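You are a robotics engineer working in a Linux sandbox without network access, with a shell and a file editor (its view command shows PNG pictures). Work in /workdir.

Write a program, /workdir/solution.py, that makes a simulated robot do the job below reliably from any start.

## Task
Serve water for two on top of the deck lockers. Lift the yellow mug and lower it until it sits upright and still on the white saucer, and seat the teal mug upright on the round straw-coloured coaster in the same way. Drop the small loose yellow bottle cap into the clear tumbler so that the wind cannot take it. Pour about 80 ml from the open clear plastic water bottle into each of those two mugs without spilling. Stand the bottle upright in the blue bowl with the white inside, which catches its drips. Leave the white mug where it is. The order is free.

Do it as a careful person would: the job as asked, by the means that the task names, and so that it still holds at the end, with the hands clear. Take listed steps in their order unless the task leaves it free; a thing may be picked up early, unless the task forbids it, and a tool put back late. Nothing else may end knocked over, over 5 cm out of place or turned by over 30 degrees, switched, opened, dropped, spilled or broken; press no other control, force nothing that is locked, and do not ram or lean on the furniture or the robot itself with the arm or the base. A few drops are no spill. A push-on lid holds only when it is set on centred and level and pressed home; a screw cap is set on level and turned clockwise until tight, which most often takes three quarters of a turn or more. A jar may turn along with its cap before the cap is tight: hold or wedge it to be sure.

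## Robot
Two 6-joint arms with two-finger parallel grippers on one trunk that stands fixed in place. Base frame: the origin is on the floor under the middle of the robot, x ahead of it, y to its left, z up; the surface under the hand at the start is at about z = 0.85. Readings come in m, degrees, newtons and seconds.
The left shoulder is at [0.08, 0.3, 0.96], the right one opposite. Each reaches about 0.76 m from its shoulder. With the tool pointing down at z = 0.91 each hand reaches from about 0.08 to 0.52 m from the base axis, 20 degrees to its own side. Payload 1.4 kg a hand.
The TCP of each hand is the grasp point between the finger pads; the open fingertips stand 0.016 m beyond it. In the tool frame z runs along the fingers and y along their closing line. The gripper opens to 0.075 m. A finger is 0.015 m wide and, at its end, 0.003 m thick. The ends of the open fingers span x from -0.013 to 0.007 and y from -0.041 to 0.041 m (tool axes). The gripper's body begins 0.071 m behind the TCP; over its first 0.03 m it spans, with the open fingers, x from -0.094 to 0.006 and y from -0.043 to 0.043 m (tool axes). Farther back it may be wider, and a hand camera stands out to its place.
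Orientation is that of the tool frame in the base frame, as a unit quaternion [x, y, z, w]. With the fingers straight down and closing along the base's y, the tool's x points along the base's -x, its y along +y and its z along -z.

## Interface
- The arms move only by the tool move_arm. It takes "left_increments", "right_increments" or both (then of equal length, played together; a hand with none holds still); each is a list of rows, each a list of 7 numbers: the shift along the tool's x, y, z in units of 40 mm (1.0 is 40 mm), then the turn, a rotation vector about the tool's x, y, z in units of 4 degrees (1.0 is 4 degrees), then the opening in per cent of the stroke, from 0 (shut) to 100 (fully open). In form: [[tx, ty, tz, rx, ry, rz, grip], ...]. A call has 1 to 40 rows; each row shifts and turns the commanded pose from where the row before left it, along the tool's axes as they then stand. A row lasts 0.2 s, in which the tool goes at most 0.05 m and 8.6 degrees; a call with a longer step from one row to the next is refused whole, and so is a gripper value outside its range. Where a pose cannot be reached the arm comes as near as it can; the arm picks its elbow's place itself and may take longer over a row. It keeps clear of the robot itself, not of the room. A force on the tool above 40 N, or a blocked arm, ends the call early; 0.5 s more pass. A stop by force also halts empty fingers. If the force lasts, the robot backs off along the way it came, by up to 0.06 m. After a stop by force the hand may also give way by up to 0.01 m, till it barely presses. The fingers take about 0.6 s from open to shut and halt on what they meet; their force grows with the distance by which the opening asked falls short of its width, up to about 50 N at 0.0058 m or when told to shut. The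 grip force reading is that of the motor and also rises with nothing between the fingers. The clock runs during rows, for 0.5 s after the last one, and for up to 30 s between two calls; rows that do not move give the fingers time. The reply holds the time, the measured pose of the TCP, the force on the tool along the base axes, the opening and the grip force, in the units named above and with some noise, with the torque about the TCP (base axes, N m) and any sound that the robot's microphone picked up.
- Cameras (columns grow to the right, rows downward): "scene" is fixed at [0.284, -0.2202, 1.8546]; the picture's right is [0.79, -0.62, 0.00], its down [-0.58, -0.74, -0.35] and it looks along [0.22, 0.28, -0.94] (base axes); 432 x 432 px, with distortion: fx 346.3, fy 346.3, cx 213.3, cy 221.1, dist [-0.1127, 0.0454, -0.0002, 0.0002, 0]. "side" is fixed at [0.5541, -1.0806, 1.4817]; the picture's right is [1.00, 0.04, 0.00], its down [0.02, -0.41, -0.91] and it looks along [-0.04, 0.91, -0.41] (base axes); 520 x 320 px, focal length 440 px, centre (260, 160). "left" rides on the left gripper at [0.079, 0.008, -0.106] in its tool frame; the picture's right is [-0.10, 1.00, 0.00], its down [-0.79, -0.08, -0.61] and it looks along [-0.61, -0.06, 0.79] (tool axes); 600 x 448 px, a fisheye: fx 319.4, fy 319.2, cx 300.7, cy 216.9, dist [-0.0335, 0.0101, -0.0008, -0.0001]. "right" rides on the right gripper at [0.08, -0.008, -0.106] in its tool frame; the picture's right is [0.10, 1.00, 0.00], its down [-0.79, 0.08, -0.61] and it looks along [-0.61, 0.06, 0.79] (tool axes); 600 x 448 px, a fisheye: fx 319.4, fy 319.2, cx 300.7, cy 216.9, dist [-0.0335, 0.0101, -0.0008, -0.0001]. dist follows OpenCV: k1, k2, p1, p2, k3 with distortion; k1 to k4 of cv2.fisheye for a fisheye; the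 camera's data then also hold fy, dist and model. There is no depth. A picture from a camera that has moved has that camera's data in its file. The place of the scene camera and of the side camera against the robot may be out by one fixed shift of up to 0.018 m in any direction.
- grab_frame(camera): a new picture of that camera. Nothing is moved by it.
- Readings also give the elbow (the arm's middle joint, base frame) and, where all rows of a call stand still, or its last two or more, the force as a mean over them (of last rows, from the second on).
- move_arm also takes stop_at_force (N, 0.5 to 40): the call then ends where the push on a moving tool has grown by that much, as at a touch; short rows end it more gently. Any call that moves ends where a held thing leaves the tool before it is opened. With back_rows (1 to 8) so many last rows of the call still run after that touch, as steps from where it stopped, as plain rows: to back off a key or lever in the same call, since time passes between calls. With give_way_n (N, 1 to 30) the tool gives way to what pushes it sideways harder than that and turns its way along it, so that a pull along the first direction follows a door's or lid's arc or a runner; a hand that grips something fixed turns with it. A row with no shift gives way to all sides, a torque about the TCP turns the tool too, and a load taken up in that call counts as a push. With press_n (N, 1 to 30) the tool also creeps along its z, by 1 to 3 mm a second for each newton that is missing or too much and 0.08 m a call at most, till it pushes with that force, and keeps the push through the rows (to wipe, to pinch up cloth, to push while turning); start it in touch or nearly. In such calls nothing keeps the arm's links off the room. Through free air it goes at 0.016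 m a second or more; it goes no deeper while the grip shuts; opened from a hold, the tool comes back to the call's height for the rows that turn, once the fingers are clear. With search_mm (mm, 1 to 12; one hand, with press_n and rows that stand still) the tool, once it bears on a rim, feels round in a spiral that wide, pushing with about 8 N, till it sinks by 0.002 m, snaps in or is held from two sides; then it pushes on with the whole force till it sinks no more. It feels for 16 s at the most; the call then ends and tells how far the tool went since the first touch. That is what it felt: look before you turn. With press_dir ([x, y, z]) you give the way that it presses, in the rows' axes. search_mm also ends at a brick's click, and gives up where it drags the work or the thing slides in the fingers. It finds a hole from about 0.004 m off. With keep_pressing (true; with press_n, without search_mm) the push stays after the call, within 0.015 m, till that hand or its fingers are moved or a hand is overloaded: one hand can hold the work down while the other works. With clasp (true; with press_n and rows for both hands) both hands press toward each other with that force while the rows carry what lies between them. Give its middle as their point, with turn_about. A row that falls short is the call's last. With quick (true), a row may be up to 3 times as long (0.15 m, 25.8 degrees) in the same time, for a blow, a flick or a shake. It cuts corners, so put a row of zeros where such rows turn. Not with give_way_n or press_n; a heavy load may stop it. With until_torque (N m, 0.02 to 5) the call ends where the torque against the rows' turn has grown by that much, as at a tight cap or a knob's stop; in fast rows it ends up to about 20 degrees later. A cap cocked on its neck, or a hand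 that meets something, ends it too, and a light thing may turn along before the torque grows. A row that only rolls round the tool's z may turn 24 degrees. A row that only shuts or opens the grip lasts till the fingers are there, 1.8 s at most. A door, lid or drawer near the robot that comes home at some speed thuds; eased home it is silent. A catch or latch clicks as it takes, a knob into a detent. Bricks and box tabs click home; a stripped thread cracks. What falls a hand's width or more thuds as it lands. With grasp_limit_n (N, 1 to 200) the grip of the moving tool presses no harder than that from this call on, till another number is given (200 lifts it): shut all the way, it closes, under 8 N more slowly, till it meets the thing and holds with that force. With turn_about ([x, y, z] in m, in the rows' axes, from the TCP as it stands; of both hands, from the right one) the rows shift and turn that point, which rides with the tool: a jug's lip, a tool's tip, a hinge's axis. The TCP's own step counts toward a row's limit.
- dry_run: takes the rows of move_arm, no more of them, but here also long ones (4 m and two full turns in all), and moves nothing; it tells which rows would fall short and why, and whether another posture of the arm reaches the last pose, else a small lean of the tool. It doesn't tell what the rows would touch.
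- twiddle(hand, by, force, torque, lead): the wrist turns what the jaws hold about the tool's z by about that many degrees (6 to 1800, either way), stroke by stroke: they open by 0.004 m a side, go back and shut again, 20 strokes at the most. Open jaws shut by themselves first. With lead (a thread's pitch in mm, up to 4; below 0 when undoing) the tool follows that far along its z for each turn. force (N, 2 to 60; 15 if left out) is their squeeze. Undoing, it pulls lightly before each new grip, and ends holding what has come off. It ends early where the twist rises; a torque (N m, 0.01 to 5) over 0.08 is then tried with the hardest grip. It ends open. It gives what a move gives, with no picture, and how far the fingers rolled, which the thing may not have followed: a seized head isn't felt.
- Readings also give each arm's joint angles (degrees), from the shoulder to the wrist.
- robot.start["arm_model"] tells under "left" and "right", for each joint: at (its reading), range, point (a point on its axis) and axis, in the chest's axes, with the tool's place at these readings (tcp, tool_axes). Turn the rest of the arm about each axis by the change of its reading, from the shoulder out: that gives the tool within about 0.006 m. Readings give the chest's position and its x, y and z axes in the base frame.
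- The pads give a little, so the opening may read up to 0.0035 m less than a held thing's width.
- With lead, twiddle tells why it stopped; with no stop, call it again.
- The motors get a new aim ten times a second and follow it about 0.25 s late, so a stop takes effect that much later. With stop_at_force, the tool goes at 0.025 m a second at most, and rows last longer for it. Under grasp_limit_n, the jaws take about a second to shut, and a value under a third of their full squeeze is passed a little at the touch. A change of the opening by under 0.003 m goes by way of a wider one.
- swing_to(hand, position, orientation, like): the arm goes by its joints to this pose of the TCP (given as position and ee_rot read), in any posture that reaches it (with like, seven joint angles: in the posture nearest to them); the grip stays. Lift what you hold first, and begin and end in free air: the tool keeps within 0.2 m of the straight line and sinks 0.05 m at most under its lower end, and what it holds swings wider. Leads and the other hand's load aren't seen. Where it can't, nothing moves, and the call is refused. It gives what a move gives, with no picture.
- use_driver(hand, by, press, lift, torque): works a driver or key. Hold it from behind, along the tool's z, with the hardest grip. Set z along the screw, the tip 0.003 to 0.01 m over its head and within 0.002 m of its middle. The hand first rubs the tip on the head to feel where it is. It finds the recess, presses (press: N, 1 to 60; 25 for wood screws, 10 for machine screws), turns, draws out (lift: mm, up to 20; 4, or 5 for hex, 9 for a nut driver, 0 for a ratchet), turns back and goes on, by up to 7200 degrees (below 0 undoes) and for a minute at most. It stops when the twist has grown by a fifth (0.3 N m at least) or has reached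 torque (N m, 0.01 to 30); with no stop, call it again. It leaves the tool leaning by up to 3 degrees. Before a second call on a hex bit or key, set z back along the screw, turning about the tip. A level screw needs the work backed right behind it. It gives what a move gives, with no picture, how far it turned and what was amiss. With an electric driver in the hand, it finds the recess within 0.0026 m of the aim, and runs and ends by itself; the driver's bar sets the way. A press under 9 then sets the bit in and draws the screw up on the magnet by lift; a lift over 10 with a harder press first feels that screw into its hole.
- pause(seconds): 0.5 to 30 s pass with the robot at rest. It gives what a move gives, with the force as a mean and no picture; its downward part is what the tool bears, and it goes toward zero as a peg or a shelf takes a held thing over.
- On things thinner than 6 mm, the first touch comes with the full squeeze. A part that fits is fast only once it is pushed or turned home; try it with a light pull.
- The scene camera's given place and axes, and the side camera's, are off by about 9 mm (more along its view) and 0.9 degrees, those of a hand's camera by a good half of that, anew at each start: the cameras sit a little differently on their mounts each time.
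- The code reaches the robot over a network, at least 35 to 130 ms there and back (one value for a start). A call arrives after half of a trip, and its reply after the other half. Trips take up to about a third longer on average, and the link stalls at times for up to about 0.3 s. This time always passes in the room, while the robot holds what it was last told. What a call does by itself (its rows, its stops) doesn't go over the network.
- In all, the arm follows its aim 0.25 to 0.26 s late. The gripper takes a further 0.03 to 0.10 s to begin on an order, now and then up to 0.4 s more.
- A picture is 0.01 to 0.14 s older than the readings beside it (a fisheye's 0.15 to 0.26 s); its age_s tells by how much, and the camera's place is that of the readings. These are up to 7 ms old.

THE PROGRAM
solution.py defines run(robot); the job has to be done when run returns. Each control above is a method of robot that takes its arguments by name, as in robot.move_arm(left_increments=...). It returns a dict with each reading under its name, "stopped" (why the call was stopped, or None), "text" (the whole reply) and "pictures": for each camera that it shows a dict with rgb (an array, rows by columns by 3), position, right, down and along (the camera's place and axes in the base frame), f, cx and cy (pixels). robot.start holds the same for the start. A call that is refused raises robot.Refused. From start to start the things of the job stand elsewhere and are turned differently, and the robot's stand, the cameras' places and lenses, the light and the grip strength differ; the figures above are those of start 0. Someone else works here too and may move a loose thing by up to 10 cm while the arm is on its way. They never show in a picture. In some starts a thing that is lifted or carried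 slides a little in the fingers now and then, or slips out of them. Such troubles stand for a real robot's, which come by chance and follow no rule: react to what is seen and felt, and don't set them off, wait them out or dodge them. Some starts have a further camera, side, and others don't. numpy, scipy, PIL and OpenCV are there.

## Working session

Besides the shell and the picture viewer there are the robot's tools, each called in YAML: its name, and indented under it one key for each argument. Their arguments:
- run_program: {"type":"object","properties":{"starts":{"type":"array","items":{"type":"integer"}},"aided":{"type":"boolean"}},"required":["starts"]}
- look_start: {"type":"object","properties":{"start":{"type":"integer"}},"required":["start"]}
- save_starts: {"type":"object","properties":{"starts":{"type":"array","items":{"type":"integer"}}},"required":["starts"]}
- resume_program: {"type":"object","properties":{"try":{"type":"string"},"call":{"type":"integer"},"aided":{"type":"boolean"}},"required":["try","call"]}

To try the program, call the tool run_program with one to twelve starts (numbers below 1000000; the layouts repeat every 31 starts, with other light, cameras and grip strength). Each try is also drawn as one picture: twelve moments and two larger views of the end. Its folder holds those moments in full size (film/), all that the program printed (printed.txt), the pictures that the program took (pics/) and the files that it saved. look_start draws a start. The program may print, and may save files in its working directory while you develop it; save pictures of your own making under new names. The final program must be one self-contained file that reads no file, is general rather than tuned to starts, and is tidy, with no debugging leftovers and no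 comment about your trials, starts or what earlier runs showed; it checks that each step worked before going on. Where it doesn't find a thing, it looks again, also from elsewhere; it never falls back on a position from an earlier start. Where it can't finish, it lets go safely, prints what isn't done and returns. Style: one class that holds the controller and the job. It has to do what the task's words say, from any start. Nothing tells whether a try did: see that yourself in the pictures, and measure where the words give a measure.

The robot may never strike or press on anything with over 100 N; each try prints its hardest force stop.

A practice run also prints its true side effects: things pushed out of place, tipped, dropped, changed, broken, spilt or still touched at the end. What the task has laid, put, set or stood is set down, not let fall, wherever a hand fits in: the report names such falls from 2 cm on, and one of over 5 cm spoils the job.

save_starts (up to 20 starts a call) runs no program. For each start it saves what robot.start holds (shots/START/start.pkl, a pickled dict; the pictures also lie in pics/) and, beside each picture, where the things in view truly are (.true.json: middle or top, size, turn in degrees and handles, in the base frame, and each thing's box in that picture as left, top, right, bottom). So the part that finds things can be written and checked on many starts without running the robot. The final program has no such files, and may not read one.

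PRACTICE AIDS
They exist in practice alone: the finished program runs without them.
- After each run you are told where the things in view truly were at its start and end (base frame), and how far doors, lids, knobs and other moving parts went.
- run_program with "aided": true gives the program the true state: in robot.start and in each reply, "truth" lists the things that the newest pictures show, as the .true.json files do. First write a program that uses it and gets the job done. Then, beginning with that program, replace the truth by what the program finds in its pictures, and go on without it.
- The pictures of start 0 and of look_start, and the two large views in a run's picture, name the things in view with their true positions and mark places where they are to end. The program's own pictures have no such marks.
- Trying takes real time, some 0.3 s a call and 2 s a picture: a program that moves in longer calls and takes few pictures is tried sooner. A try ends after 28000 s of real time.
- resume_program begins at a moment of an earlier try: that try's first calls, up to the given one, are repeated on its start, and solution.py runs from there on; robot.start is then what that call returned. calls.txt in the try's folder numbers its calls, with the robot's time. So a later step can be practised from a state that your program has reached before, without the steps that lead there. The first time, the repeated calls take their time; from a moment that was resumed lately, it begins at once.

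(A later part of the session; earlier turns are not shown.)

```bash
cd /workdir && cat src/f_move.py && cat src/g_job.py
```

```text
    # ------------------------------------------------------------------ moving

    def sag(self, hand, joints):
        """How far each joint gives way, in radians for each newton of load."""
        position, axes = self.forward(hand, joints[..., None, :] + np.r_[np.zeros((1, 6)), 1e-4 * np.eye(6)])
        heights = (position + axes @ self.load_centre[hand])[..., 2]
        return (heights[..., 1:] - heights[..., :1]) / 1e-4 / STIFFNESS

    def play(self, hand, joints, weights=None, **options):
        """Runs through these joint readings, one a row, aiming past them by what the load will sag."""
        joints = np.array(joints)
        weights = np.broadcast_to(self.weight[hand] if weights is None else weights, len(joints))
        aims = joints + self.trim[hand] + self.sag(hand, joints) * weights[:, None]
        rows = []
        for position, axes in zip(*self.forward(hand, np.clip(aims, *JOINT_RANGE))):
            start, turned = self.command[hand]
            shift, turn = (position - start) @ turned, Rotation.from_matrix(turned.T @ axes).as_rotvec()
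            parts = int(max(np.linalg.norm(shift) / 0.048, np.linalg.norm(turn) / (8.3 * DEG))) + 1
            for part in range(parts):
                step = Rotation.from_rotvec(-turn * part / parts).apply(shift / parts)
                rows.append(np.r_[step / 0.04, turn / parts / (4 * DEG), 100 * self.opening[hand] / STROKE].tolist())
            self.command[hand] = position, axes
        self.wanted[hand] = joints[-1]
        for first in range(0, len(rows), 40):
            self.reply = self.robot.move_arm(**{hand + "_increments": rows[first:first + 40]}, **options)
            lost = self.held[hand] and self.reply[hand + "_width"] < GRIPS[self.held[hand]].widths[0]
            if lost:
                self.drop_load(hand)
            if self.reply["stopped"] or "out of reach" in self.reply["text"]:
                reason = self.reply["stopped"] or "out of reach"
                self.resume(hand)
                raise RuntimeError(f"the {hand} arm stopped: {reason}")
            if lost:
                raise RuntimeError(f"the {hand} hand lost its load")

    def resume(self, hand):
        """After a stop the robot's own aim is unknown, so this sets a new one where the arm is."""
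        self.wanted[hand], self.trim[hand] = self.read_joints(hand), np.zeros(6)
        aim = self.wanted[hand] + self.sag(hand, self.wanted[hand]) * self.weight[hand]
        position, axes = self.command[hand] = self.forward(hand, np.clip(aim, *JOINT_RANGE))
        self.reply = self.robot.swing_to(hand=hand, position=position.tolist(), like=self.reply[hand + "_joint angles"],
                                         orientation=Rotation.from_matrix(axes).as_quat().tolist())

    def follow(self, hand, poses, speed):
        """Goes along a path of poses at about this speed, starting and stopping gently."""
        lengths = np.r_[0, np.cumsum(np.linalg.norm(np.diff(poses, axis=0) * SCALE, axis=-1))]
        count = int(lengths[-1] / (0.2 * speed)) + 3
        paces = np.minimum(np.minimum(np.arange(count) + 1, count - np.arange(count)), 3)
        stations = np.r_[np.cumsum(paces) / paces.sum(), 1] * lengths[-1]
        joints, room = self.joints_for(hand, np.array([np.interp(stations, lengths, part) for part in poses.T]).T)
        if room[-1] < -3 * DEG:
            raise RuntimeError(f"the {hand} arm cannot reach")
        self.play(hand, joints)

    def glide(self, hand, pose, speed=0.04):
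        """A short straight move, corrected until the readings agree with it."""
        self.follow(hand, np.array([self.as_pose(*self.true_frame(hand, self.wanted[hand])), pose]), speed)
        self.settle(hand)

    def settle(self, hand, tolerance=0.0015):
        joints = self.wanted[hand]
        for _ in range(3):
            misses = joints - self.read_joints(hand)
            if np.linalg.norm(self.forward(hand, joints)[0] - self.reading(hand)[0]) < tolerance:
                break
            self.trim[hand] = np.clip(self.trim[hand] + 0.9 * misses, -0.25 / STIFFNESS - DEG, 0.25 / STIFFNESS + DEG)
            self.play(hand, [joints] * 2)

    def travel(self, hand, goal, short=0.0):
        """Goes to a pose by a free way, or to where so much of the way is left."""
        poses = self.route(hand, goal)
        left = np.r_[np.cumsum(np.linalg.norm(np.diff(poses, axis=0) * SCALE, axis=-1)[::-1])[::-1], 0]
        if short and left[0] < short + 0.04:
            return
        self.trim[hand] = np.zeros(6)
        self.follow(hand, poses[left >= short], 0.2 if self.held[hand] in (None, "cap") else 0.1)

    def sweep(self, hand, pose):
        """Goes to a pose by turning the joints evenly; for moves that keep away from the lockers."""
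        start, goal = self.wanted[hand], self.joints_for(hand, pose)[0]
        steps = np.linspace(0, 1, int(np.abs(goal - start).max() / (7 * DEG)) + 3)[1:]
        self.play(hand, start + np.r_[steps, 1][:, None] * (goal - start))

    def park(self, hand):
        pose = self.polar(hand, *PARKED)
        if not self.held[hand] and np.linalg.norm(self.true_pose(hand)[:3] - pose[:3]) > 0.05:
            self.travel(hand, pose)

    def grip(self, hand, opening, rows=4, **options):
        self.opening[hand] = opening
        self.play(hand, [self.wanted[hand]] * rows, **options)

    def take_load(self, hand, name):
        """From now on the thing is tracked in the tool's axes."""
        position, axes = self.true_frame(hand)
        foot, slot = (self.foot(name) - position) @ axes, self.slot[hand, "load"]
        if name not in MUGS:
            foot[1] = 0
        self.restart((hand, "load"), np.r_[foot, Rotation.from_matrix(axes.T).as_rotvec()], [0.0015] * 3 + [DEG] * 3)
        self.covariance[slot, slot] += self.slide(hand, 0.002, (8 if name in MUGS else 2) * DEG)
        self.load_centre[hand] = foot + axes[2] * BODIES[name][0][1] * 0.45
        self.held[hand] = name
        self.forget(name)

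    def drop_load(self, hand):
        """From now on the hand's load is tracked where it stands."""
        name = self.held[hand]
        foot, axes = self.thing_frame(name)
        if name in self.handle:
            self.handle[name] += np.arctan2(axes[1, 0], axes[0, 0])
        self.held[hand], self.weight[hand] = None, 0.0
        self.put(name, self.resting(name, foot), 0.012)

    # ------------------------------------------------------------------ picking and placing

    def goal_of(self, name):
        """Where the thing's foot is let go of; the cap is dropped from just inside the tumbler's rim."""
        seat, height = SEATS[name]
        if seat not in self.known:
            raise RuntimeError(f"the {seat} was not found")
        return self.foot(seat) + (0.08 if name == "cap" else height) * UP

    def seated(self, name):
        seat = SEATS[name][0]
        return (name in self.known and seat in self.known
                and np.hypot(*(self.foot(name) - self.foot(seat))[:2]) < (0.03 if name == "cap" else 0.014))

    def close_in(self, hand, name, pose_now, cameras):
        """Goes to a pose that depends on where a thing is, looking on the way and on arrival."""
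        self.travel(hand, pose_now(), short=0.1)
        self.look(hand, "scene")
        self.travel(hand, pose_now())
        for _ in range(4):
            views = self.look(*cameras)
            miss = np.linalg.norm((pose_now() - self.true_pose(hand)) * SCALE)
            if name and (self.agreement(views, name) or 0) < 0.35:
                raise RuntimeError(f"the {name} is not where it was")
            if miss < 0.012:
                return self.glide(hand, pose_now())
            if miss < 0.03:
                self.glide(hand, pose_now())
            else:
                self.travel(hand, pose_now())
        raise RuntimeError(f"the {hand} hand does not come to rest")

    def pick(self, name, goal):
        """Takes hold of a thing in a way that suits the goal too, and lifts it.  Gives the hand."""
        if self.holder(name):
            return self.holder(name)
        if name not in self.known:
            raise RuntimeError(f"the {name} was not found")
        hand, grasp = self.plan_grasp(name, goal) or (None, None)
        if not hand or self.held[hand]:
            raise RuntimeError(f"no grasp suits the {name}")
        opening, _, (least, most), force, weight = GRIPS[name]
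        self.park(OTHER[hand])
        self.opening[hand] = opening
        self.close_in(hand, name, lambda: sum(self.grasp_poses(name, self.foot(name), grasp)), [hand])
        if self.contact_clearance(hand, name, self.foot(name), grasp, self.obstacles(skip=[name])) < -0.004:
            raise RuntimeError(f"something is in the way of the {name}")
        for share in (0.45, 0):
            pose, back = self.grasp_poses(name, self.foot(name), grasp)
            self.glide(hand, pose + share * back)
            if share:
                self.look(hand)
                if np.linalg.norm(self.grasp_poses(name, self.foot(name), grasp)[0] - pose) > 0.012:
                    self.glide(hand, pose + back)
                    raise RuntimeError(f"the {name} has moved")
        self.grip(hand, 0.0, 7, grasp_limit_n=force)
        if not least < self.reply[hand + "_width"] < most:
            self.grip(hand, opening)
            self.glide(hand, pose + back)
            raise RuntimeError(f"the grasp missed the {name}")
        self.take_load(hand, name)
        self.lift(hand, weight + 0.0098 * (self.water.get(name, 0) - (name == "bottle") * sum(self.water.values())))
        return hand

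    def lift(self, hand, weight):
        """Takes up the load's weight, raises it clear, and learns the true weight from the sag."""
        name, start = self.held[hand], self.as_pose(*self.true_frame(hand, self.wanted[hand]))
        foot = self.thing_frame(name)[0]
        shares = np.r_[0, 0, 0, np.linspace(0.15, 1, 6), 1]
        joints = self.joints_for(hand, start + np.outer(shares * self.hover_height(name, foot), np.r_[UP, 0, 0, 0]))[0]
        self.weight[hand] = weight
        self.play(hand, joints, weight * np.minimum(np.arange(1, 11) / 4, 1))
        if name != "cap":
            sag = self.sag(hand, joints[-1])
            misses = joints[-1] + self.trim[hand] - self.read_joints(hand)
            self.weight[hand] += np.clip(misses @ sag / (sag @ sag), -1.5, 1.5)
            self.trim[hand] = np.zeros(6)
            self.play(hand, joints[[-1, -1]])
        self.look(hand)

    def place(self, hand, goal_now):
        """Sets the hand's load down upright at the goal, lets go and backs off."""
        name, cameras = self.held[hand], [hand]
        azimuth, gap = self.plan_placing(hand, goal_now())
        if gap < -0.004:
            raise RuntimeError(f"there is no way to set the {name} down there")
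        height = self.hover_height(name, goal_now())

        def pose_at(rise):
            return self.carry_poses(self.load_frame(hand), goal_now() + rise * UP, azimuth)

        if name == "bottle":
            cameras = [hand, "scene"] + self.watch_placing(hand, goal_now(), pose_at(height))
        self.close_in(hand, None, lambda: pose_at(height), cameras)
        if name == "cap":
            self.glide(hand, pose_at(0))
        else:
            self.glide(hand, pose_at(0.012))
            self.look(*cameras)
            self.glide(hand, pose_at(0.008))
            self.lower(hand, pose_at(-0.002))
            if self.thing_frame(name)[0][2] > goal_now()[2] + 0.009:
                self.lift(hand, self.weight[hand])
                raise RuntimeError(f"the {name} came to rest too high")
        self.let_go(hand)

    def lower(self, hand, pose):
        """Comes down on the support and hands the load's weight over to it."""
        start = self.wanted[hand]
        joints = start + np.minimum(np.arange(1, 13) / 5, 1)[:, None] * (self.joints_for(hand, pose)[0] - start)
        weight, self.weight[hand] = self.weight[hand], 0.0
        self.play(hand, joints, weight * np.clip(np.arange(9, -3, -1) / 6, 0, 1))
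        self.weight[hand] = weight

    def let_go(self, hand):
        name = self.held[hand]
        self.drop_load(hand)
        self.wanted[hand], self.trim[hand] = self.read_joints(hand), np.zeros(6)
        self.grip(hand, GRIPS[name].opening if name != "cap" else 0.039, 5)
        pose = self.true_pose(hand)
        self.follow(hand, np.array([pose, pose + self.grasp_poses(name, pose[:3], pose[3:])[1]]), 0.05)
        self.look(hand, "scene")

    def watch_placing(self, hand, goal, pose):
        """Brings the other hand's camera to bear on the goal, if it can.  Gives the cameras that then see it."""
        other = OTHER[hand]
        poses = np.linspace(self.true_pose(hand), pose, 4)
        arm = self.arm_spheres(hand, poses, self.own_spheres(hand))[0]
        for elevations, distance in (((30, 42, 55), 0.3), ((20, 32, 45), 0.42)):
            watch = self.plan_view(other, goal + 0.09 * UP, elevations, distance, arm, self.obstacles(), 0.03)
            if watch is not None and not self.held[other]:
                self.travel(other, watch)
                return [other]
        self.park(other)
        return []

    def seat(self, name):
        """Brings a thing to where it is to end."""
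        if not self.seated(name):
            self.place(self.pick(name, self.goal_of(name)), lambda: self.goal_of(name))
            if not self.seated(name):
                raise RuntimeError(f"the {name} is not in its place")

    def set_aside(self, hand):
        """Puts the hand's load down on the nearest free spot."""
        name = self.held[hand]
        for spot in self.free_spots(name, self.thing_frame(name)[0])[:40]:
            if self.plan_placing(hand, spot)[1] > 0.004:
                return self.place(hand, lambda: spot)
        raise RuntimeError(f"there is no free spot for the {name}")

    # ------------------------------------------------------------------ pouring

    def prepare(self, name):
        """Brings an empty mug to where the bottle can be poured into it: its seat if that will do."""
        if self.water[name] > SERVING - 12:
            return
        if name not in self.known and not self.holder(name):
            raise RuntimeError(f"the {name} was not found")
        if self.holder(name):
            self.set_aside(self.holder(name))
        pose = self.grasp_poses("bottle", np.zeros(3), np.array([0, GRIPS["bottle"].pitches[1] * DEG, 0]))[0]
        load = -pose[:3] @ self.axes(pose), self.axes(pose).T
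        if not self.seated(name) and self.plan_pour(name, self.goal_of(name), load, 0.015):
            return self.seat(name)
        if self.plan_pour(name, self.foot(name), load, 0.015):
            return
        for spot in self.free_spots(name, np.array([0.55, 0.05, TOP]))[:25]:
            if self.plan_pour(name, spot, load, 0.022) and self.plan_grasp(name, spot):
                return self.place(self.pick(name, spot), lambda: spot)
        raise RuntimeError(f"there is no place to fill the {name}")

    def measure(self, view, name):
        """Millilitres in a mug, from where its far wall turns bluer."""
        foot, heights = self.foot(name), np.arange(-0.002, 0.07, 0.0005)
        away = np.arctan2(*(foot - view["eye"])[1::-1]) + np.linspace(-45, 45, 31) * DEG
        points = foot + MUG_BORE * self.heading(away)[:, None] + heights[:, None] * UP
        rays = view["eye"] - points
        crossings = points + rays * (0.088 - heights[:, None]) / rays[..., 2:] - foot
        colours = self.sample(cv2.GaussianBlur(view["image"], (0, 0), 0.8), self.project(view, points), 0) + 4
        blue = np.log(colours[..., 2] / colours[..., 0])
        shows = np.hypot(crossings[..., 0], crossings[..., 1]) < MUG_BORE - 0.002
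        steps = np.median(np.where(shows[:, :-12], blue[:, :-12] - blue[:, 12:], 0), axis=0)
        if steps.max() < 0.04:
            return 0.0
        weights = np.maximum(steps - 0.6 * steps.max(), 0) * (np.abs(np.arange(len(steps)) - steps.argmax()) < 10)
        return max(0.0, (heights[6:-6] @ weights / weights.sum() - MUG_FLOOR) * np.pi * MUG_BORE ** 2 * 1e6)

    def tilt(self, name, pour, tilts):
        """Tilts the bottle through these angles, one a row, with its lip on the way to or over the mug."""
        poses = self.pour_poses(self.load_frame("right"), self.foot(name), pour, np.array(tilts))
        joints, room = self.joints_for("right", poses)
        if room.min() < -3 * DEG:
            raise RuntimeError("the pour is out of reach")
        self.play("right", joints)

    def fill(self, name):
        """Pours a serving into a mug while the left hand's camera watches the water rise."""
        if self.water[name] > SERVING - 12:
            return
        if name not in self.known:
            raise RuntimeError(f"the {name} was not found")
        self.pick("bottle", self.goal_of("bottle"))
        plan = self.plan_pour(name, self.foot(name), self.load_frame("right"), 0.007)
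        if not plan:
            raise RuntimeError(f"the bottle does not reach the {name}")
        pour, watch = plan

        def upright():
            return self.pour_poses(self.load_frame("right"), self.foot(name), pour, np.zeros(1))[0]

        planned = self.foot(name)
        self.opening["left"] = STROKE
        self.park("left")
        self.travel("right", upright(), short=0.1)
        self.look("scene", "right")
        self.travel("right", upright())
        self.settle("right", 0.004)
        self.travel("left", watch)
        views = self.look("left", "right")
        if np.linalg.norm(self.foot(name) - planned) > 0.025 or (self.agreement(views[:1], name) or 0) < 0.35:
            raise RuntimeError(f"the {name} has moved")
        self.tilt(name, pour, DRY_TILT * np.sin(np.linspace(0.03, 1, 24) * np.pi / 2) ** 2)
        try:
            self.pour(name, pour)
        finally:
            if self.held["right"]:
                self.tilt(name, pour, DRY_TILT * np.cos(np.linspace(0, 1, 20) * np.pi / 2) ** 2)
        if self.water[name] < SERVING - 12:
            raise RuntimeError(f"the {name} holds too little")

    def pour(self, name, pour):
        planned = self.foot(name)
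        for _ in range(2):
            self.settle("right")
            views = self.look("right", "left")
            if np.linalg.norm(self.foot(name) - planned) > 0.015 or (self.agreement(views[1:], name) or 0) < 0.35:
                raise RuntimeError(f"the {name} has moved")
            self.tilt(name, pour, [DRY_TILT] * 3)
        self.settle("right")
        for _ in range(3):
            self.trickle(name, pour)
            self.tilt(name, pour, [DRY_TILT] * 6)
            before, self.water[name] = self.water[name], self.measure(self.look("left")[0], name)
            self.weight["right"] -= 0.0098 * (self.water[name] - before)
            if self.water[name] > SERVING - 7:
                break

    def trickle(self, name, pour):
        """Tilts on by small steps, and back when the serving is about to be reached."""
        tilt = max(DRY_TILT, self.onset - 5 * DEG)
        self.tilt(name, pour, np.r_[np.linspace(DRY_TILT, tilt, 8), tilt, tilt])
        start = volume = self.water[name]
        clock, rate = self.reply["t"], 0.0
        while tilt < 100 * DEG and volume + 1.6 * rate < SERVING:
            if rate < np.clip((SERVING - volume) / 4, 3, 9):
                tilt += (1.0 if volume < start + 8 else 0.6) * DEG
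            else:
                tilt += 0.05 * DEG
            self.tilt(name, pour, [tilt] * 2)
            self.settle("right", 0.005)
            level = max(volume, self.measure(self.snap("left"), name))
            rate = 0.4 * rate + 0.6 * min((level - volume) / (self.reply["t"] - clock), 20)
            volume, clock = level, self.reply["t"]
        self.onset = tilt
        wait = int(np.clip(((SERVING - volume) / max(rate, 1) - 0.8) / 0.2, 0, 4))
        self.tilt(name, pour, np.r_[[tilt] * wait, np.linspace(tilt, DRY_TILT, 6)[1:]])

    # ------------------------------------------------------------------ the job

    def wake(self):
        """Backs the hands away from the lockers and finds how their cameras sit."""
        for hand in SIDE:
            self.sweep(hand, self.polar(hand, 0, 0.22, 0.97, 90))
            for azimuth in (20, 35, 50):
                self.sweep(hand, self.polar(hand, azimuth, 0.38, 1.12, -3, yaw=-20))
                if self.calibrate_mount(self.snap(hand)):
                    break
            self.sweep(hand, self.polar(hand, *PARKED))

    def survey(self):
        """Finds the things in the fixed cameras' pictures and in those of the hands, from place after place."""
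        views = [self.snap(camera) for camera in self.fixed]
        for name in PLAIN:
            if name not in self.known:
                self.locate(name, views[:1], least=0.36)
        for view in views:
            self.absorb(view)
        for lookouts in LOOKOUTS:
            for hand in SIDE:
                if hand in lookouts and not self.held[hand]:
                    self.travel(hand, self.polar(hand, *lookouts[hand]))
            pictures = self.look(*SIDE)[:2] + views
            for view in pictures:
                self.place_camera(view)
            for name in OUTLINES:
                if not self.holder(name) and (name not in self.known or (self.agreement(pictures, name) or 0) < 0.3):
                    self.forget(name)
                    self.locate(name, pictures)
            for name in set(MUGS) & set(self.known):
                for view in pictures:
                    self.vote_handle(view, name)
            if len(self.known + self.loads()) == len(OUTLINES):
                break
            for hand in SIDE:
                self.park(hand)

    def recover(self):
        """Clears the view after a mishap and looks at everything anew."""
        for hand in SIDE:
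            if not self.held[hand]:
                self.grip(hand, max(self.opening[hand], 0.04))
                self.park(hand)
        self.survey()

    def attempt(self, step, *arguments):
        """Tries a step a few times.  If it keeps failing, whatever is held is put down."""
        for _ in range(4):
            try:
                return step(*arguments)
            except (RuntimeError, self.robot.Refused) as trouble:
                print(f"{self.reply['t']:.0f} s: {trouble}")
            try:
                self.recover()
            except (RuntimeError, self.robot.Refused) as trouble:
                print(f"{self.reply['t']:.0f} s: {trouble}")

    def undone(self):
        return ([f"the {name} is not on or in the {seat}" for name, (seat, _) in SEATS.items() if not self.seated(name)]
                + [f"the {name} holds {volume:.0f} ml" for name, volume in self.water.items()
                   if abs(volume - SERVING) > 12])

    def serve(self):
        self.wake()
        self.attempt(self.survey)
        for _ in range(2):
            self.attempt(self.seat, "cap")
            for step in (self.prepare, self.fill):
                for name in self.water:
                    self.attempt(step, name)
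            for name in ("bottle", "teal mug", "yellow mug"):
                self.attempt(self.seat, name)
            for hand in SIDE:
                if self.held[hand]:
                    self.attempt(self.set_aside, hand)
                self.attempt(self.park, hand)
            self.look(*self.fixed)
            if not self.undone():
                break
        print("Not done: " + "; ".join(self.undone()) if self.undone() else "Water is served.")


def run(robot):
    WaterService(robot).serve()
```

```bash
cd /workdir && cat dbg.py mk.py util.py && sed -n 1,200p off.py
```

```text
import pickle, time, traceback, copy
LIMIT = 600
np.set_printoptions(precision=1, suppress=True, linewidth=220)
class Proxy:
    def __init__(s, robot): s.r = robot; s.start = robot.start; s.Refused = robot.Refused; s.log = []; s.n = 0; s.truth = []; s.t = 0
    def call(s, name, **k):
        if s.t > LIMIT: raise KeyboardInterrupt
        r = getattr(s.r, name)(**k); s.n += 1; s.t = r.get('t', s.t)
        c = dict(r)
        if r.get('pictures'):
            c['pictures'] = {n: dict(p, rgb=cv2.imencode('.png', p['rgb'])[1]) for n, p in r['pictures'].items()}
            s.truth = r.get('truth', [])
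        s.log.append(('call', s.n, name, k, c)); return r
    def move_arm(s, **k): return s.call('move_arm', **k)
    def swing_to(s, **k): return s.call('swing_to', **k)
    def grab_frame(s, **k): return s.call('grab_frame', **k)
    def pause(s, **k): return s.call('pause', **k)
FIELDS = 'state covariance known handle votes mount seen_at held water weight opening trim wanted command load_centre onset'.split()
class Dbg(WaterService):
    depth = 0
    def say(s, *a):
        s.out.write('%3d %5.1f ' % (s.robot.n, s.reply['t']) + ' ' * s.depth + ' '.join(map(str, a)) + '\n'); s.out.flush()
    def shot(s, tag):
        s.robot.log.append((tag, s.robot.n, copy.deepcopy({f: getattr(s, f) for f in FIELDS if hasattr(s, f)})))
    def snap(s, c):
        v = super().snap(c); s.robot.log.append(('view', s.robot.n, c, v['joints'], v['widths'])); return v
    def look(s, *c):
        s.shot('before'); V = super().look(*c); s.shot('after')
        for v in V:
            s.say('look', v['camera'], ' '.join('%s%d' % (n[:3], 100 * a) for n in s.known + s.loads() if (a := s.agreement([v], n)) is not None))
        for h, n in s.held.items():
            if n:
                f, A = s.thing_frame(n); c = f + A[:, 2] * BODIES[n][-1][1] / 2
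                T = [(np.linalg.norm(t['centre'] - c), t) for t in s.robot.truth if 'tilt' in t]
                t = min(T, key=lambda x: x[0])[1] if T else None
                lf, lA = s.load_frame(h)
                s.say('  load', n, 'foot', (f - TOP * UP) * 1000, 'tilt', np.degrees(A[:2, 2]), 'inhand', lf * 1000, np.degrees(lA[:, 2]), 'W %.1f w %.1f' % (s.weight[h], s.reply[h + '_width'] * 1000), t and ('TRUE', t['name'], t['centre'], 'tilt', t['tilt'], t['foot_top_z'], 'mid', (c * 1000)))
        return V
    def locate(s, name, *a, **k):
        old = s.foot(name); r = super().locate(name, *a, **k); s.say('locate', name, r, old * 1000, s.foot(name) * 1000); return r
    def settle(s, h, *a):
        n = s.robot.n; e = lambda: (s.reading(h)[0] - s.forward(h, s.wanted[h])[0]) * 1000
        e0 = e(); super().settle(h, *a); s.say('settle', h, e0, '->', e(), s.robot.n - n, 'trim', np.degrees(s.trim[h]))
    def measure(s, v, n):
        s.shot('measure'); r = super().measure(v, n); s.say('measure', n, '%.1f' % r, 'tilt %.1f' % np.degrees(np.arccos(s.thing_frame('bottle')[1][2, 2])), [t['tilt'] for t in s.robot.truth if 'bottle' in t['name']]); return r
def traced(name):
    def f(s, *a, **k):
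        show = lambda x: x if isinstance(x, (str, float, int, type(None))) else (np.r_[x[:3] * 1000, np.degrees(x[3:])] if np.shape(x) == (6,) else x * 1000) if isinstance(x, np.ndarray) else '.'
        s.say(name, *map(show, a)); s.shot(name); s.depth += 1
        try: r = getattr(WaterService, name)(s, *a, **k)
        except Exception as e: s.say('!!', repr(e)); raise
        finally: s.depth -= 1
        if name.startswith('plan') or name == 'calibrate_mount': s.say('  ->', r if not isinstance(r, tuple) else [np.degrees(x) if np.shape(x) == (3,) else show(x) for x in r])
        if name in ('grip', 'lower'): s.say('  -> width', s.reply[a[0] + '_width'], s.reply[a[0] + '_gripper_force'], 'err', (s.reading(a[0])[0] - s.forward(a[0], s.wanted[a[0]])[0]) * 1000, s.held[a[0]] and (s.thing_frame(s.held[a[0]])[0] - TOP * UP) * 1000)
        if name in ('survey', 'seat'): s.say('  things', *['%s %s' % (n[:3], s.foot(n)[:2] * 1000) for n in s.known])
        return r
    setattr(Dbg, name, f)
for _n in 'seat pick place prepare fill trickle recover survey travel grip lower let_go lift plan_grasp plan_pour plan_placing set_aside calibrate_mount refit_load'.split(): traced(_n)
def run(robot):
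    p = Proxy(robot); w = Dbg(p); w.out = open('log.txt', 'w')
    try: w.serve()
    except KeyboardInterrupt: print('LIMIT')
    except Exception: traceback.print_exc()
    finally:
        w.shot('end'); pickle.dump((robot.start, p.log), open('log.pkl', 'wb'))
import sys,glob
src=''.join(open(f).read() for f in sorted(glob.glob('/workdir/src/[a-y]_*.py')))
open('/workdir/sol.py','w').write(src)
if len(sys.argv)>1:
    open('/workdir/solution.py','w').write(src+''.join(open(f).read() for f in sys.argv[1:] if f!='clean'))
import pickle, json, numpy as np, cv2, os
def load(i):
    s=pickle.load(open(f'/workdir/shots/{i}/start.pkl','rb'))
    return s
def truth(i,cam='scene'):
    return json.load(open(f'/workdir/shots/{i}/pics/000_{cam}.true.json'))['things']
def save(name,rgb,scale=1):
    if scale!=1: rgb=cv2.resize(rgb,None,fx=scale,fy=scale,interpolation=cv2.INTER_CUBIC)
    cv2.imwrite('/workdir/v/'+name, cv2.cvtColor(rgb,cv2.COLOR_RGB2BGR) if rgb.ndim==3 else rgb)
def grid(ims,n):
    h=max(i.shape[0] for i in ims); w=max(i.shape[1] for i in ims)
    r=(len(ims)+n-1)//n
    out=np.zeros((r*h,n*w,3),np.uint8)
    for k,i in enumerate(ims):
        out[(k//n)*h:(k//n)*h+i.shape[0],(k%n)*w:(k%n)*w+i.shape[1]]=i
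    return out
def project(c,P):
    P=np.asarray(P,float)-c['position']
    x,y,z=P@c['right'],P@c['down'],P@c['along']
    fx,fy=c['f'],c.get('fy',c['f'])
    if c.get('model')=='fisheye':
        r=np.hypot(x,y)+1e-12;t=np.arctan2(r,z);k=c['dist'];t2=t*t
        s=t*(1+t2*(k[0]+t2*(k[1]+t2*(k[2]+t2*k[3]))))/r
        u,v=x*s,y*s
    else:
        u,v=x/z,y/z
        if 'dist' in c:
            k1,k2,p1,p2,k3=c['dist'];r2=u*u+v*v;s=1+r2*(k1+r2*(k2+r2*k3))
            u,v=u*s+2*p1*u*v+p2*(r2+2*u*u),v*s+p1*(r2+2*v*v)+2*p2*u*v
    return np.stack([c['cx']+fx*u,c['cy']+fy*v],-1)
RINGS={'mug':[(0.039,0.088),(0.039,0)],'woven coaster':[(0.047,0.005)],'lid':[(.016,.013),(.016,0)],'deck tumbler':[(.04,.092),(.033,0)],'saucer':[(.075,.02)],'picnic water bottle':[(.032,0),(.032,.13),(.013,.213)],'bowl':[(.068,.059)]}
def overlay(c,things,scale=1):
    im=cv2.resize(c['rgb'],None,fx=scale,fy=scale,interpolation=cv2.INTER_CUBIC)
    a=np.linspace(0,2*np.pi,60)
    for t in things:
        for r,z in RINGS.get(t['name'],[]):
            P=np.c_[t['centre'][0]+r*np.cos(a),t['centre'][1]+r*np.sin(a),np.full(60,.85+z)]
            cv2.polylines(im,[np.round(((project(c,P)+.5)*scale-.5)*16).astype(np.int32)],True,(255,0,0),1,cv2.LINE_AA,4)
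    return im
def virt(c,target,half,n=400):
    """upright pinhole crop around a world point"""
    d=np.array(target)-c['position'];D=np.linalg.norm(d);d/=D
    r=np.cross(d,[0,0,1]);r/=np.linalg.norm(r);dn=np.cross(d,r)
    g=np.linspace(-half,half,n);X,Y=np.meshgrid(g,g)
    uv=project(c,np.array(target)+X[...,None]*r+Y[...,None]*dn).astype(np.float32)
    return cv2.remap(c['rgb'],uv[...,0],uv[...,1],cv2.INTER_CUBIC)
def pics(run,cam=None):
    L=pickle.load(open(f'/workdir/runs/{run}/log.pkl','rb'))
    return [dict(p,name=c,tag=t) for t,cm,r in L[1:] for c,p in r.get('pictures',{}).items() if cam in (None,c)]
import pickle,numpy as np,cv2,json,time
from sol import *
import sol
from util import save,grid,truth,load
np.set_printoptions(precision=1,suppress=True,linewidth=200)
def named(T):
    o={};y={}
    ms=sorted([t for t in T if t['name']=='mug'],key=lambda t:-t['centre'][1])
    for t in T:
        n={'woven coaster':'coaster','lid':'cap','deck tumbler':'tumbler','saucer':'saucer','picnic water bottle':'bottle','bowl':'bowl'}.get(t['name'])
        c=np.array([*t['centre'][:2],t['foot_top_z'][0]]) if 'foot_top_z' in t else None
        if t['name']=='mug':
            n='yellow mug' if c[1]>.17 else 'teal mug' if c[1]>-.22 else 'white mug';c[:2]-=.0195*np.array([np.cos(np.radians(t['yaw'])),np.sin(np.radians(t['yaw']))]);y[n]=np.radians(t['yaw'])
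        if n:o[n]=c
    return o,y
def layout(i):
    T={}
    for c in('scene','side','left','right'):
        for t in truth(i%31,c): T[t['name'],tuple(t['centre'])]=t
    return named(list(T.values()))
class Fake:
    def __init__(s,start): s.start=start;s.next=None
    def grab_frame(s,camera): return s.next
def replay(run):
    L=pickle.load(open(f'/workdir/runs/{run}/log.pkl','rb'))
    w=WaterService(Fake(L[0][2]))
    def gen():
        for t,cm,r in L[1:]:
            if 'left_position' in r: w.reply=r
            for c in r.get('pictures',{}):
                w.robot.next=r; yield t,w.snap(c)
    return w,gen()
def draw(w,v,scale=1,mask=True):
    im=v['rgb'].copy()
    if mask:
        k=w.known;w.known=[];h=w.held;w.held={'left':None,'right':None};m=w.free_mask(v);w.known=k;w.held=h;im[m<.5]=im[m<.5]*.7+[60,0,60]
    im=cv2.resize(im,None,fx=scale,fy=scale,interpolation=cv2.INTER_CUBIC)
    for n in w.known+w.loads():
        f,A=w.thing_frame(n,v['joints']);m=w.free_mask(v,n,f)
        for P,T,N,s,c,sg in w.outline(n,v['eye']-f,A):
            u=w.project(v,f+P[s]);ok=w.sample(m,u,0)>.5
            for q in u[ok]: cv2.circle(im,tuple(np.round(((q+.5)*scale-.5)*16).astype(int)),14,(255,0,0),-1,cv2.LINE_AA,4)
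        if n in w.handle:
            for q in w.project(v,f+w.hull_points(n)[-1]@A.T): cv2.circle(im,tuple(np.clip(np.round(q*scale),-999,9999).astype(int)),2,(255,0,255),-1)
    return im
S12=[0,1,3,5,8,9,12,17,21,24,27,30]
```

```bash
cd /workdir && ls runs/008_start0 runs/008_start0/film && wc -l runs/008_start*/log.txt && grep -n "fill\|trickle\|measure\|!!" runs/008_start0/log.txt | cut -c1-160 | head -80
```

```text
runs/008_start0:
calls.txt
film
film.png
log.pkl
log.txt
pics
printed.txt
solution.py

runs/008_start0/film:
00_0s.png
01_20s.png
02_57s.png
03_81s.png
04_103s.png
05_123s.png
06_144s.png
07_167s.png
08_199s.png
09_240s.png
10_271s.png
11_330s.png
  276 runs/008_start0/log.txt
  414 runs/008_start1/log.txt
  379 runs/008_start17/log.txt
  247 runs/008_start2/log.txt
 1316 total
178:145 229.5 fill teal mug
232:185 299.7  trickle teal mug [-334.2 1009.3   35. ]
234:188 303.2   measure teal mug 0.0 tilt 66.7 [66]
236:190 304.2   measure teal mug 0.0 tilt 67.5 [67]
238:192 305.3   measure teal mug 0.0 tilt 68.6 [68]
240:194 306.3   measure teal mug 0.0 tilt 69.2 [69]
242:196 307.3   measure teal mug 0.0 tilt 70.4 [70]
244:198 308.4   measure teal mug 0.0 tilt 71.4 [71]
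246:200 309.4   measure teal mug 0.0 tilt 72.3 [72]
248:202 310.4   measure teal mug 0.0 tilt 73.3 [73]
250:204 311.5   measure teal mug 0.0 tilt 74.2 [74]
252:206 312.5   measure teal mug 0.0 tilt 75.5 [75]
254:208 313.6   measure teal mug 0.0 tilt 76.2 [76]
256:210 314.6   measure teal mug 0.0 tilt 78.0 [78]
258:212 315.7   measure teal mug 0.0 tilt 78.6 [78]
260:214 316.7   measure teal mug 0.0 tilt 79.7 [79]
262:216 317.7   measure teal mug 3.8 tilt 80.5 [80]
264:218 318.8   measure teal mug 18.2 tilt 81.8 [82]
266:220 319.8   measure teal mug 34.6 tilt 82.5 [82]
268:222 320.8   measure teal mug 51.8 tilt 82.8 [83]
270:224 321.9   measure teal mug 54.9 tilt 82.8 [83]
272:226 322.9   measure teal mug 66.8 tilt 82.8 [83]
275:229 326.7  measure teal mug 70.4 tilt 67.0 [67]
276:229 326.7  trickle teal mug [-334.2 1009.3   35. ]
```

```bash
cd /workdir && grep -n "fill\|trickle\|measure\|!!" runs/008_start2/log.txt | cut -c1-160 | head -60; grep -v "settle\|look " runs/008_start1/log.txt | cut -c1-200 | head -90
```

```text
167:128 210.4 fill teal mug
218:166 273.7  trickle teal mug [ 396.5 1967.5   35. ]
220:169 277.3   measure teal mug 0.0 tilt 66.8 [67]
222:171 278.4   measure teal mug 0.0 tilt 67.8 [68]
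224:176 282.4   measure teal mug 0.0 tilt 69.0 [69]
226:181 286.4   measure teal mug 2.5 tilt 70.2 [70]
228:186 290.4   measure teal mug 3.5 tilt 71.2 [71]
230:191 294.4   measure teal mug 4.1 tilt 72.1 [72]
232:196 298.4   measure teal mug 6.1 tilt 73.0 [73]
234:201 302.4   measure teal mug 8.9 tilt 74.0 [74]
236:206 306.4   measure teal mug 12.6 tilt 75.0 [75]
238:211 310.4   measure teal mug 15.0 tilt 75.4 [75]
240:216 314.4   measure teal mug 16.9 tilt 76.1 [76]
242:221 318.4   measure teal mug 17.9 tilt 76.8 [77]
244:226 322.5   measure teal mug 19.4 tilt 77.0 [77]
246:231 326.5   measure teal mug 23.3 tilt 77.6 [77]
  3   6.1 calibrate_mount .
  3   6.1   -> True
  7  16.0 calibrate_mount .
  7  16.0   -> True
  8  20.3 survey
 10  20.3  locate bowl True [0. 0. 0.] [ 492.8 -312.1  850. ]
 10  20.3  locate saucer True [0. 0. 0.] [713.7  71.5 850. ]
 10  20.3  locate yellow mug True [0. 0. 0.] [635.  241.2 850. ]
 10  20.3  locate teal mug True [0. 0. 0.] [523.1 -10.4 850. ]
 10  20.3  locate coaster True [0. 0. 0.] [ 747.8 -109.8  850. ]
 10  20.3  locate cap True [0. 0. 0.] [494.  247.1 850. ]
 10  20.3  travel left [ 355.4  247.9 1120.   -10.    66.     0. ]
 11  28.6  travel right [ 355.4 -247.9 1120.    10.    66.     0. ]
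 14  32.0  locate bottle True [0. 0. 0.] [ 475.8 -158.7  850. ]
 14  32.0  locate white mug True [0. 0. 0.] [ 734.6 -429.3  850. ]
 14  32.0  locate tumbler True [0. 0. 0.] [515.  144.1 850. ]
 14  32.0   things bow [ 491.3 -296.8] sau [709.3  84.8] yel [631.4 255.2] tea [520.6   2.6] coa [744.6 -95.9] cap [489.4 261.3] bot [ 475.7 -158.6] whi [ 734.5 -429.4] tum [515.  144.1]
 14  32.0 seat cap
 14  32.0  pick cap [515.  144.1 930. ]
 14  32.0   plan_grasp cap [515.  144.1 930. ]
 14  32.0     -> ['left', array([-44.3,  66. ,  13.5])]
 14  32.0   travel right [ 232.1 -545.7 1100.   -55.    60.     0. ]
 15  48.1   travel left [488.2 262.5 901.8 -44.3  66.    0. ]
 18  50.7   travel left [486.1 262.3 901.8 -44.3  66.    0. ]
 26  64.5   grip left 0.0 7
 27  68.1     -> width 0.0311 15.1 err [ 0.3 -0.2  0. ] None
 27  68.1   lift left 0.0
 29  70.7      load cap foot [481.3 261.7  14.9] tilt [0.7 0.8] inhand [ 6.2 -0.1 14.7] [-22.5   0.1 -52.7] W 0.0 w 31.1 ('TRUE', 'lid', [0.476, 0.27, 0.87], 'tilt', 2, [0.863, 0.877], 'mid', array([4
 29  70.7  place left .
 29  70.7   plan_placing left [513.1 143.3 930. ]
 29  70.7     -> [np.float64(-0.3330074774427103), np.float64(0.0636315643787384)]
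 29  70.7   travel left [513.  143.4 985.  -19.1  66.9   0.2]
 32  74.1     load cap foot [468.1 217.   99.6] tilt [0.5 0.6] inhand [ 6.5 -0.1 14.5] [-22.5   0.1 -52.7] W 0.0 w 31.1 ('TRUE', 'lid', [0.463, 0.226, 0.956], 'tilt', 2, [0.948, 0.963], 'mid', array([
 32  74.1   travel left [513.1 143.2 984.9 -19.1  66.9   0.2]
 34  79.1     load cap foot [513.6 146.9 120.7] tilt [-0.1  0.1] inhand [ 6.7 -0.1 14.6] [-22.6   0.1 -52.7] W 0.0 w 31.1 ('TRUE', 'lid', [0.51, 0.155, 0.977], 'tilt', 1, [0.97, 0.984], 'mid', array([
 40  87.9   let_go left
 40  87.9    grip left 0.039 5
 41  89.5      -> width 0.0387 0.1 err [ 0.4  0.1 -0.3] None
 44  91.5   things bow [ 490.8 -296.2] sau [707.5  85.6] yel [628.5 255.9] tea [518.7   3. ] coa [743.4 -94.4] bot [ 474.5 -158.2] whi [ 734.6 -427.7] tum [512.4 144. ] cap [514.5 142.8]
 44  91.5 prepare teal mug
 44  91.5  plan_pour teal mug [743.4 -94.4 855. ] . 0.015
 44  91.5    -> [array([ 4.9, 92.4,  2. ]), array([ 712.7,   -6.8, 1085. ,  -38.8,   16.5, -114.8])]
 44  91.5  seat teal mug
 44  91.5   pick teal mug [743.4 -94.4 855. ]
 44  91.5    plan_grasp teal mug [743.4 -94.4 855. ]
 44  91.5      -> None
 44  91.5    !! RuntimeError('no grasp suits the teal mug')
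 44  91.5   !! RuntimeError('no grasp suits the teal mug')
 44  91.5  !! RuntimeError('no grasp suits the teal mug')
 44  91.5 recover
 44  91.5  grip left 0.04
 45  96.5    -> width 0.0401 0.0 err [-0.2 -0.1  2.5] None
 45  96.5  travel left [ 232.1  545.7 1100.    55.    60.     0. ]
 46 101.4  grip right 0.075
 47 102.8    -> width 0.075 0.0 err [-1.4  2.8  0.1] None
 47 102.8  survey
 49 102.8   travel left [ 355.4  247.9 1120.   -10.    66.     0. ]
 50 108.2   travel right [ 355.4 -247.9 1120.    10.    66.     0. ]
 50 108.2    !! RuntimeError('the right arm has no free way')
 50 108.2   !! RuntimeError('the right arm has no free way')
 50 108.2  !! RuntimeError('the right arm has no free way')
 50 108.2 prepare teal mug
 50 108.2  plan_pour teal mug [743.4 -94.4 855. ] . 0.015
 50 108.2    -> [array([ 6.2, 93. ,  2. ]), array([ 664.9,  -52.8, 1136.7,  -60.2,   15. ,   97.4])]
 50 108.2  seat teal mug
 50 108.2   pick teal mug [743.4 -94.4 855. ]
 50 108.2    plan_grasp teal mug [743.4 -94.4 855. ]
 50 108.2      -> None
 50 108.2    !! RuntimeError('no grasp suits the teal mug')
 50 108.2   !! RuntimeError('no grasp suits the teal mug')
 50 108.2  !! RuntimeError('no grasp suits the teal mug')
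 50 108.2 recover
 50 108.2  grip left 0.04
 51 110.9    -> width 0.0401 0.1 err [-0.4  0.5  0.6] None
 51 110.9  travel left [ 232.1  545.7 1100.    55.    60.     0. ]
 52 114.4  grip right 0.075
 53 115.8    -> width 0.075 0.1 err [-1.3  2.7  0.2] None
 53 115.8  survey
 55 115.8   travel left [ 355.4  247.9 1120.   -10.    66.     0. ]
 56 120.5   travel right [ 355.4 -247.9 1120.    10.    66.     0. ]
 56 120.5    !! RuntimeError('the right arm has no free way')
 56 120.5   !! RuntimeError('the right arm has no free way')
 56 120.5  !! RuntimeError('the right arm has no free way')
 56 120.5 prepare teal mug
 56 120.5  plan_pour teal mug [743.4 -94.4 855. ] . 0.015
 56 120.5    -> [array([ 5.8, 92. ,  2. ]), array([ 713.5,    0.6, 1073.3,  -38.7,   19.8, -117.8])]
 56 120.5  seat teal mug
 56 120.5   pick teal mug [743.4 -94.4 855. ]
 56 120.5    plan_grasp teal mug [743.4 -94.4 855. ]
 56 120.5      -> None
```

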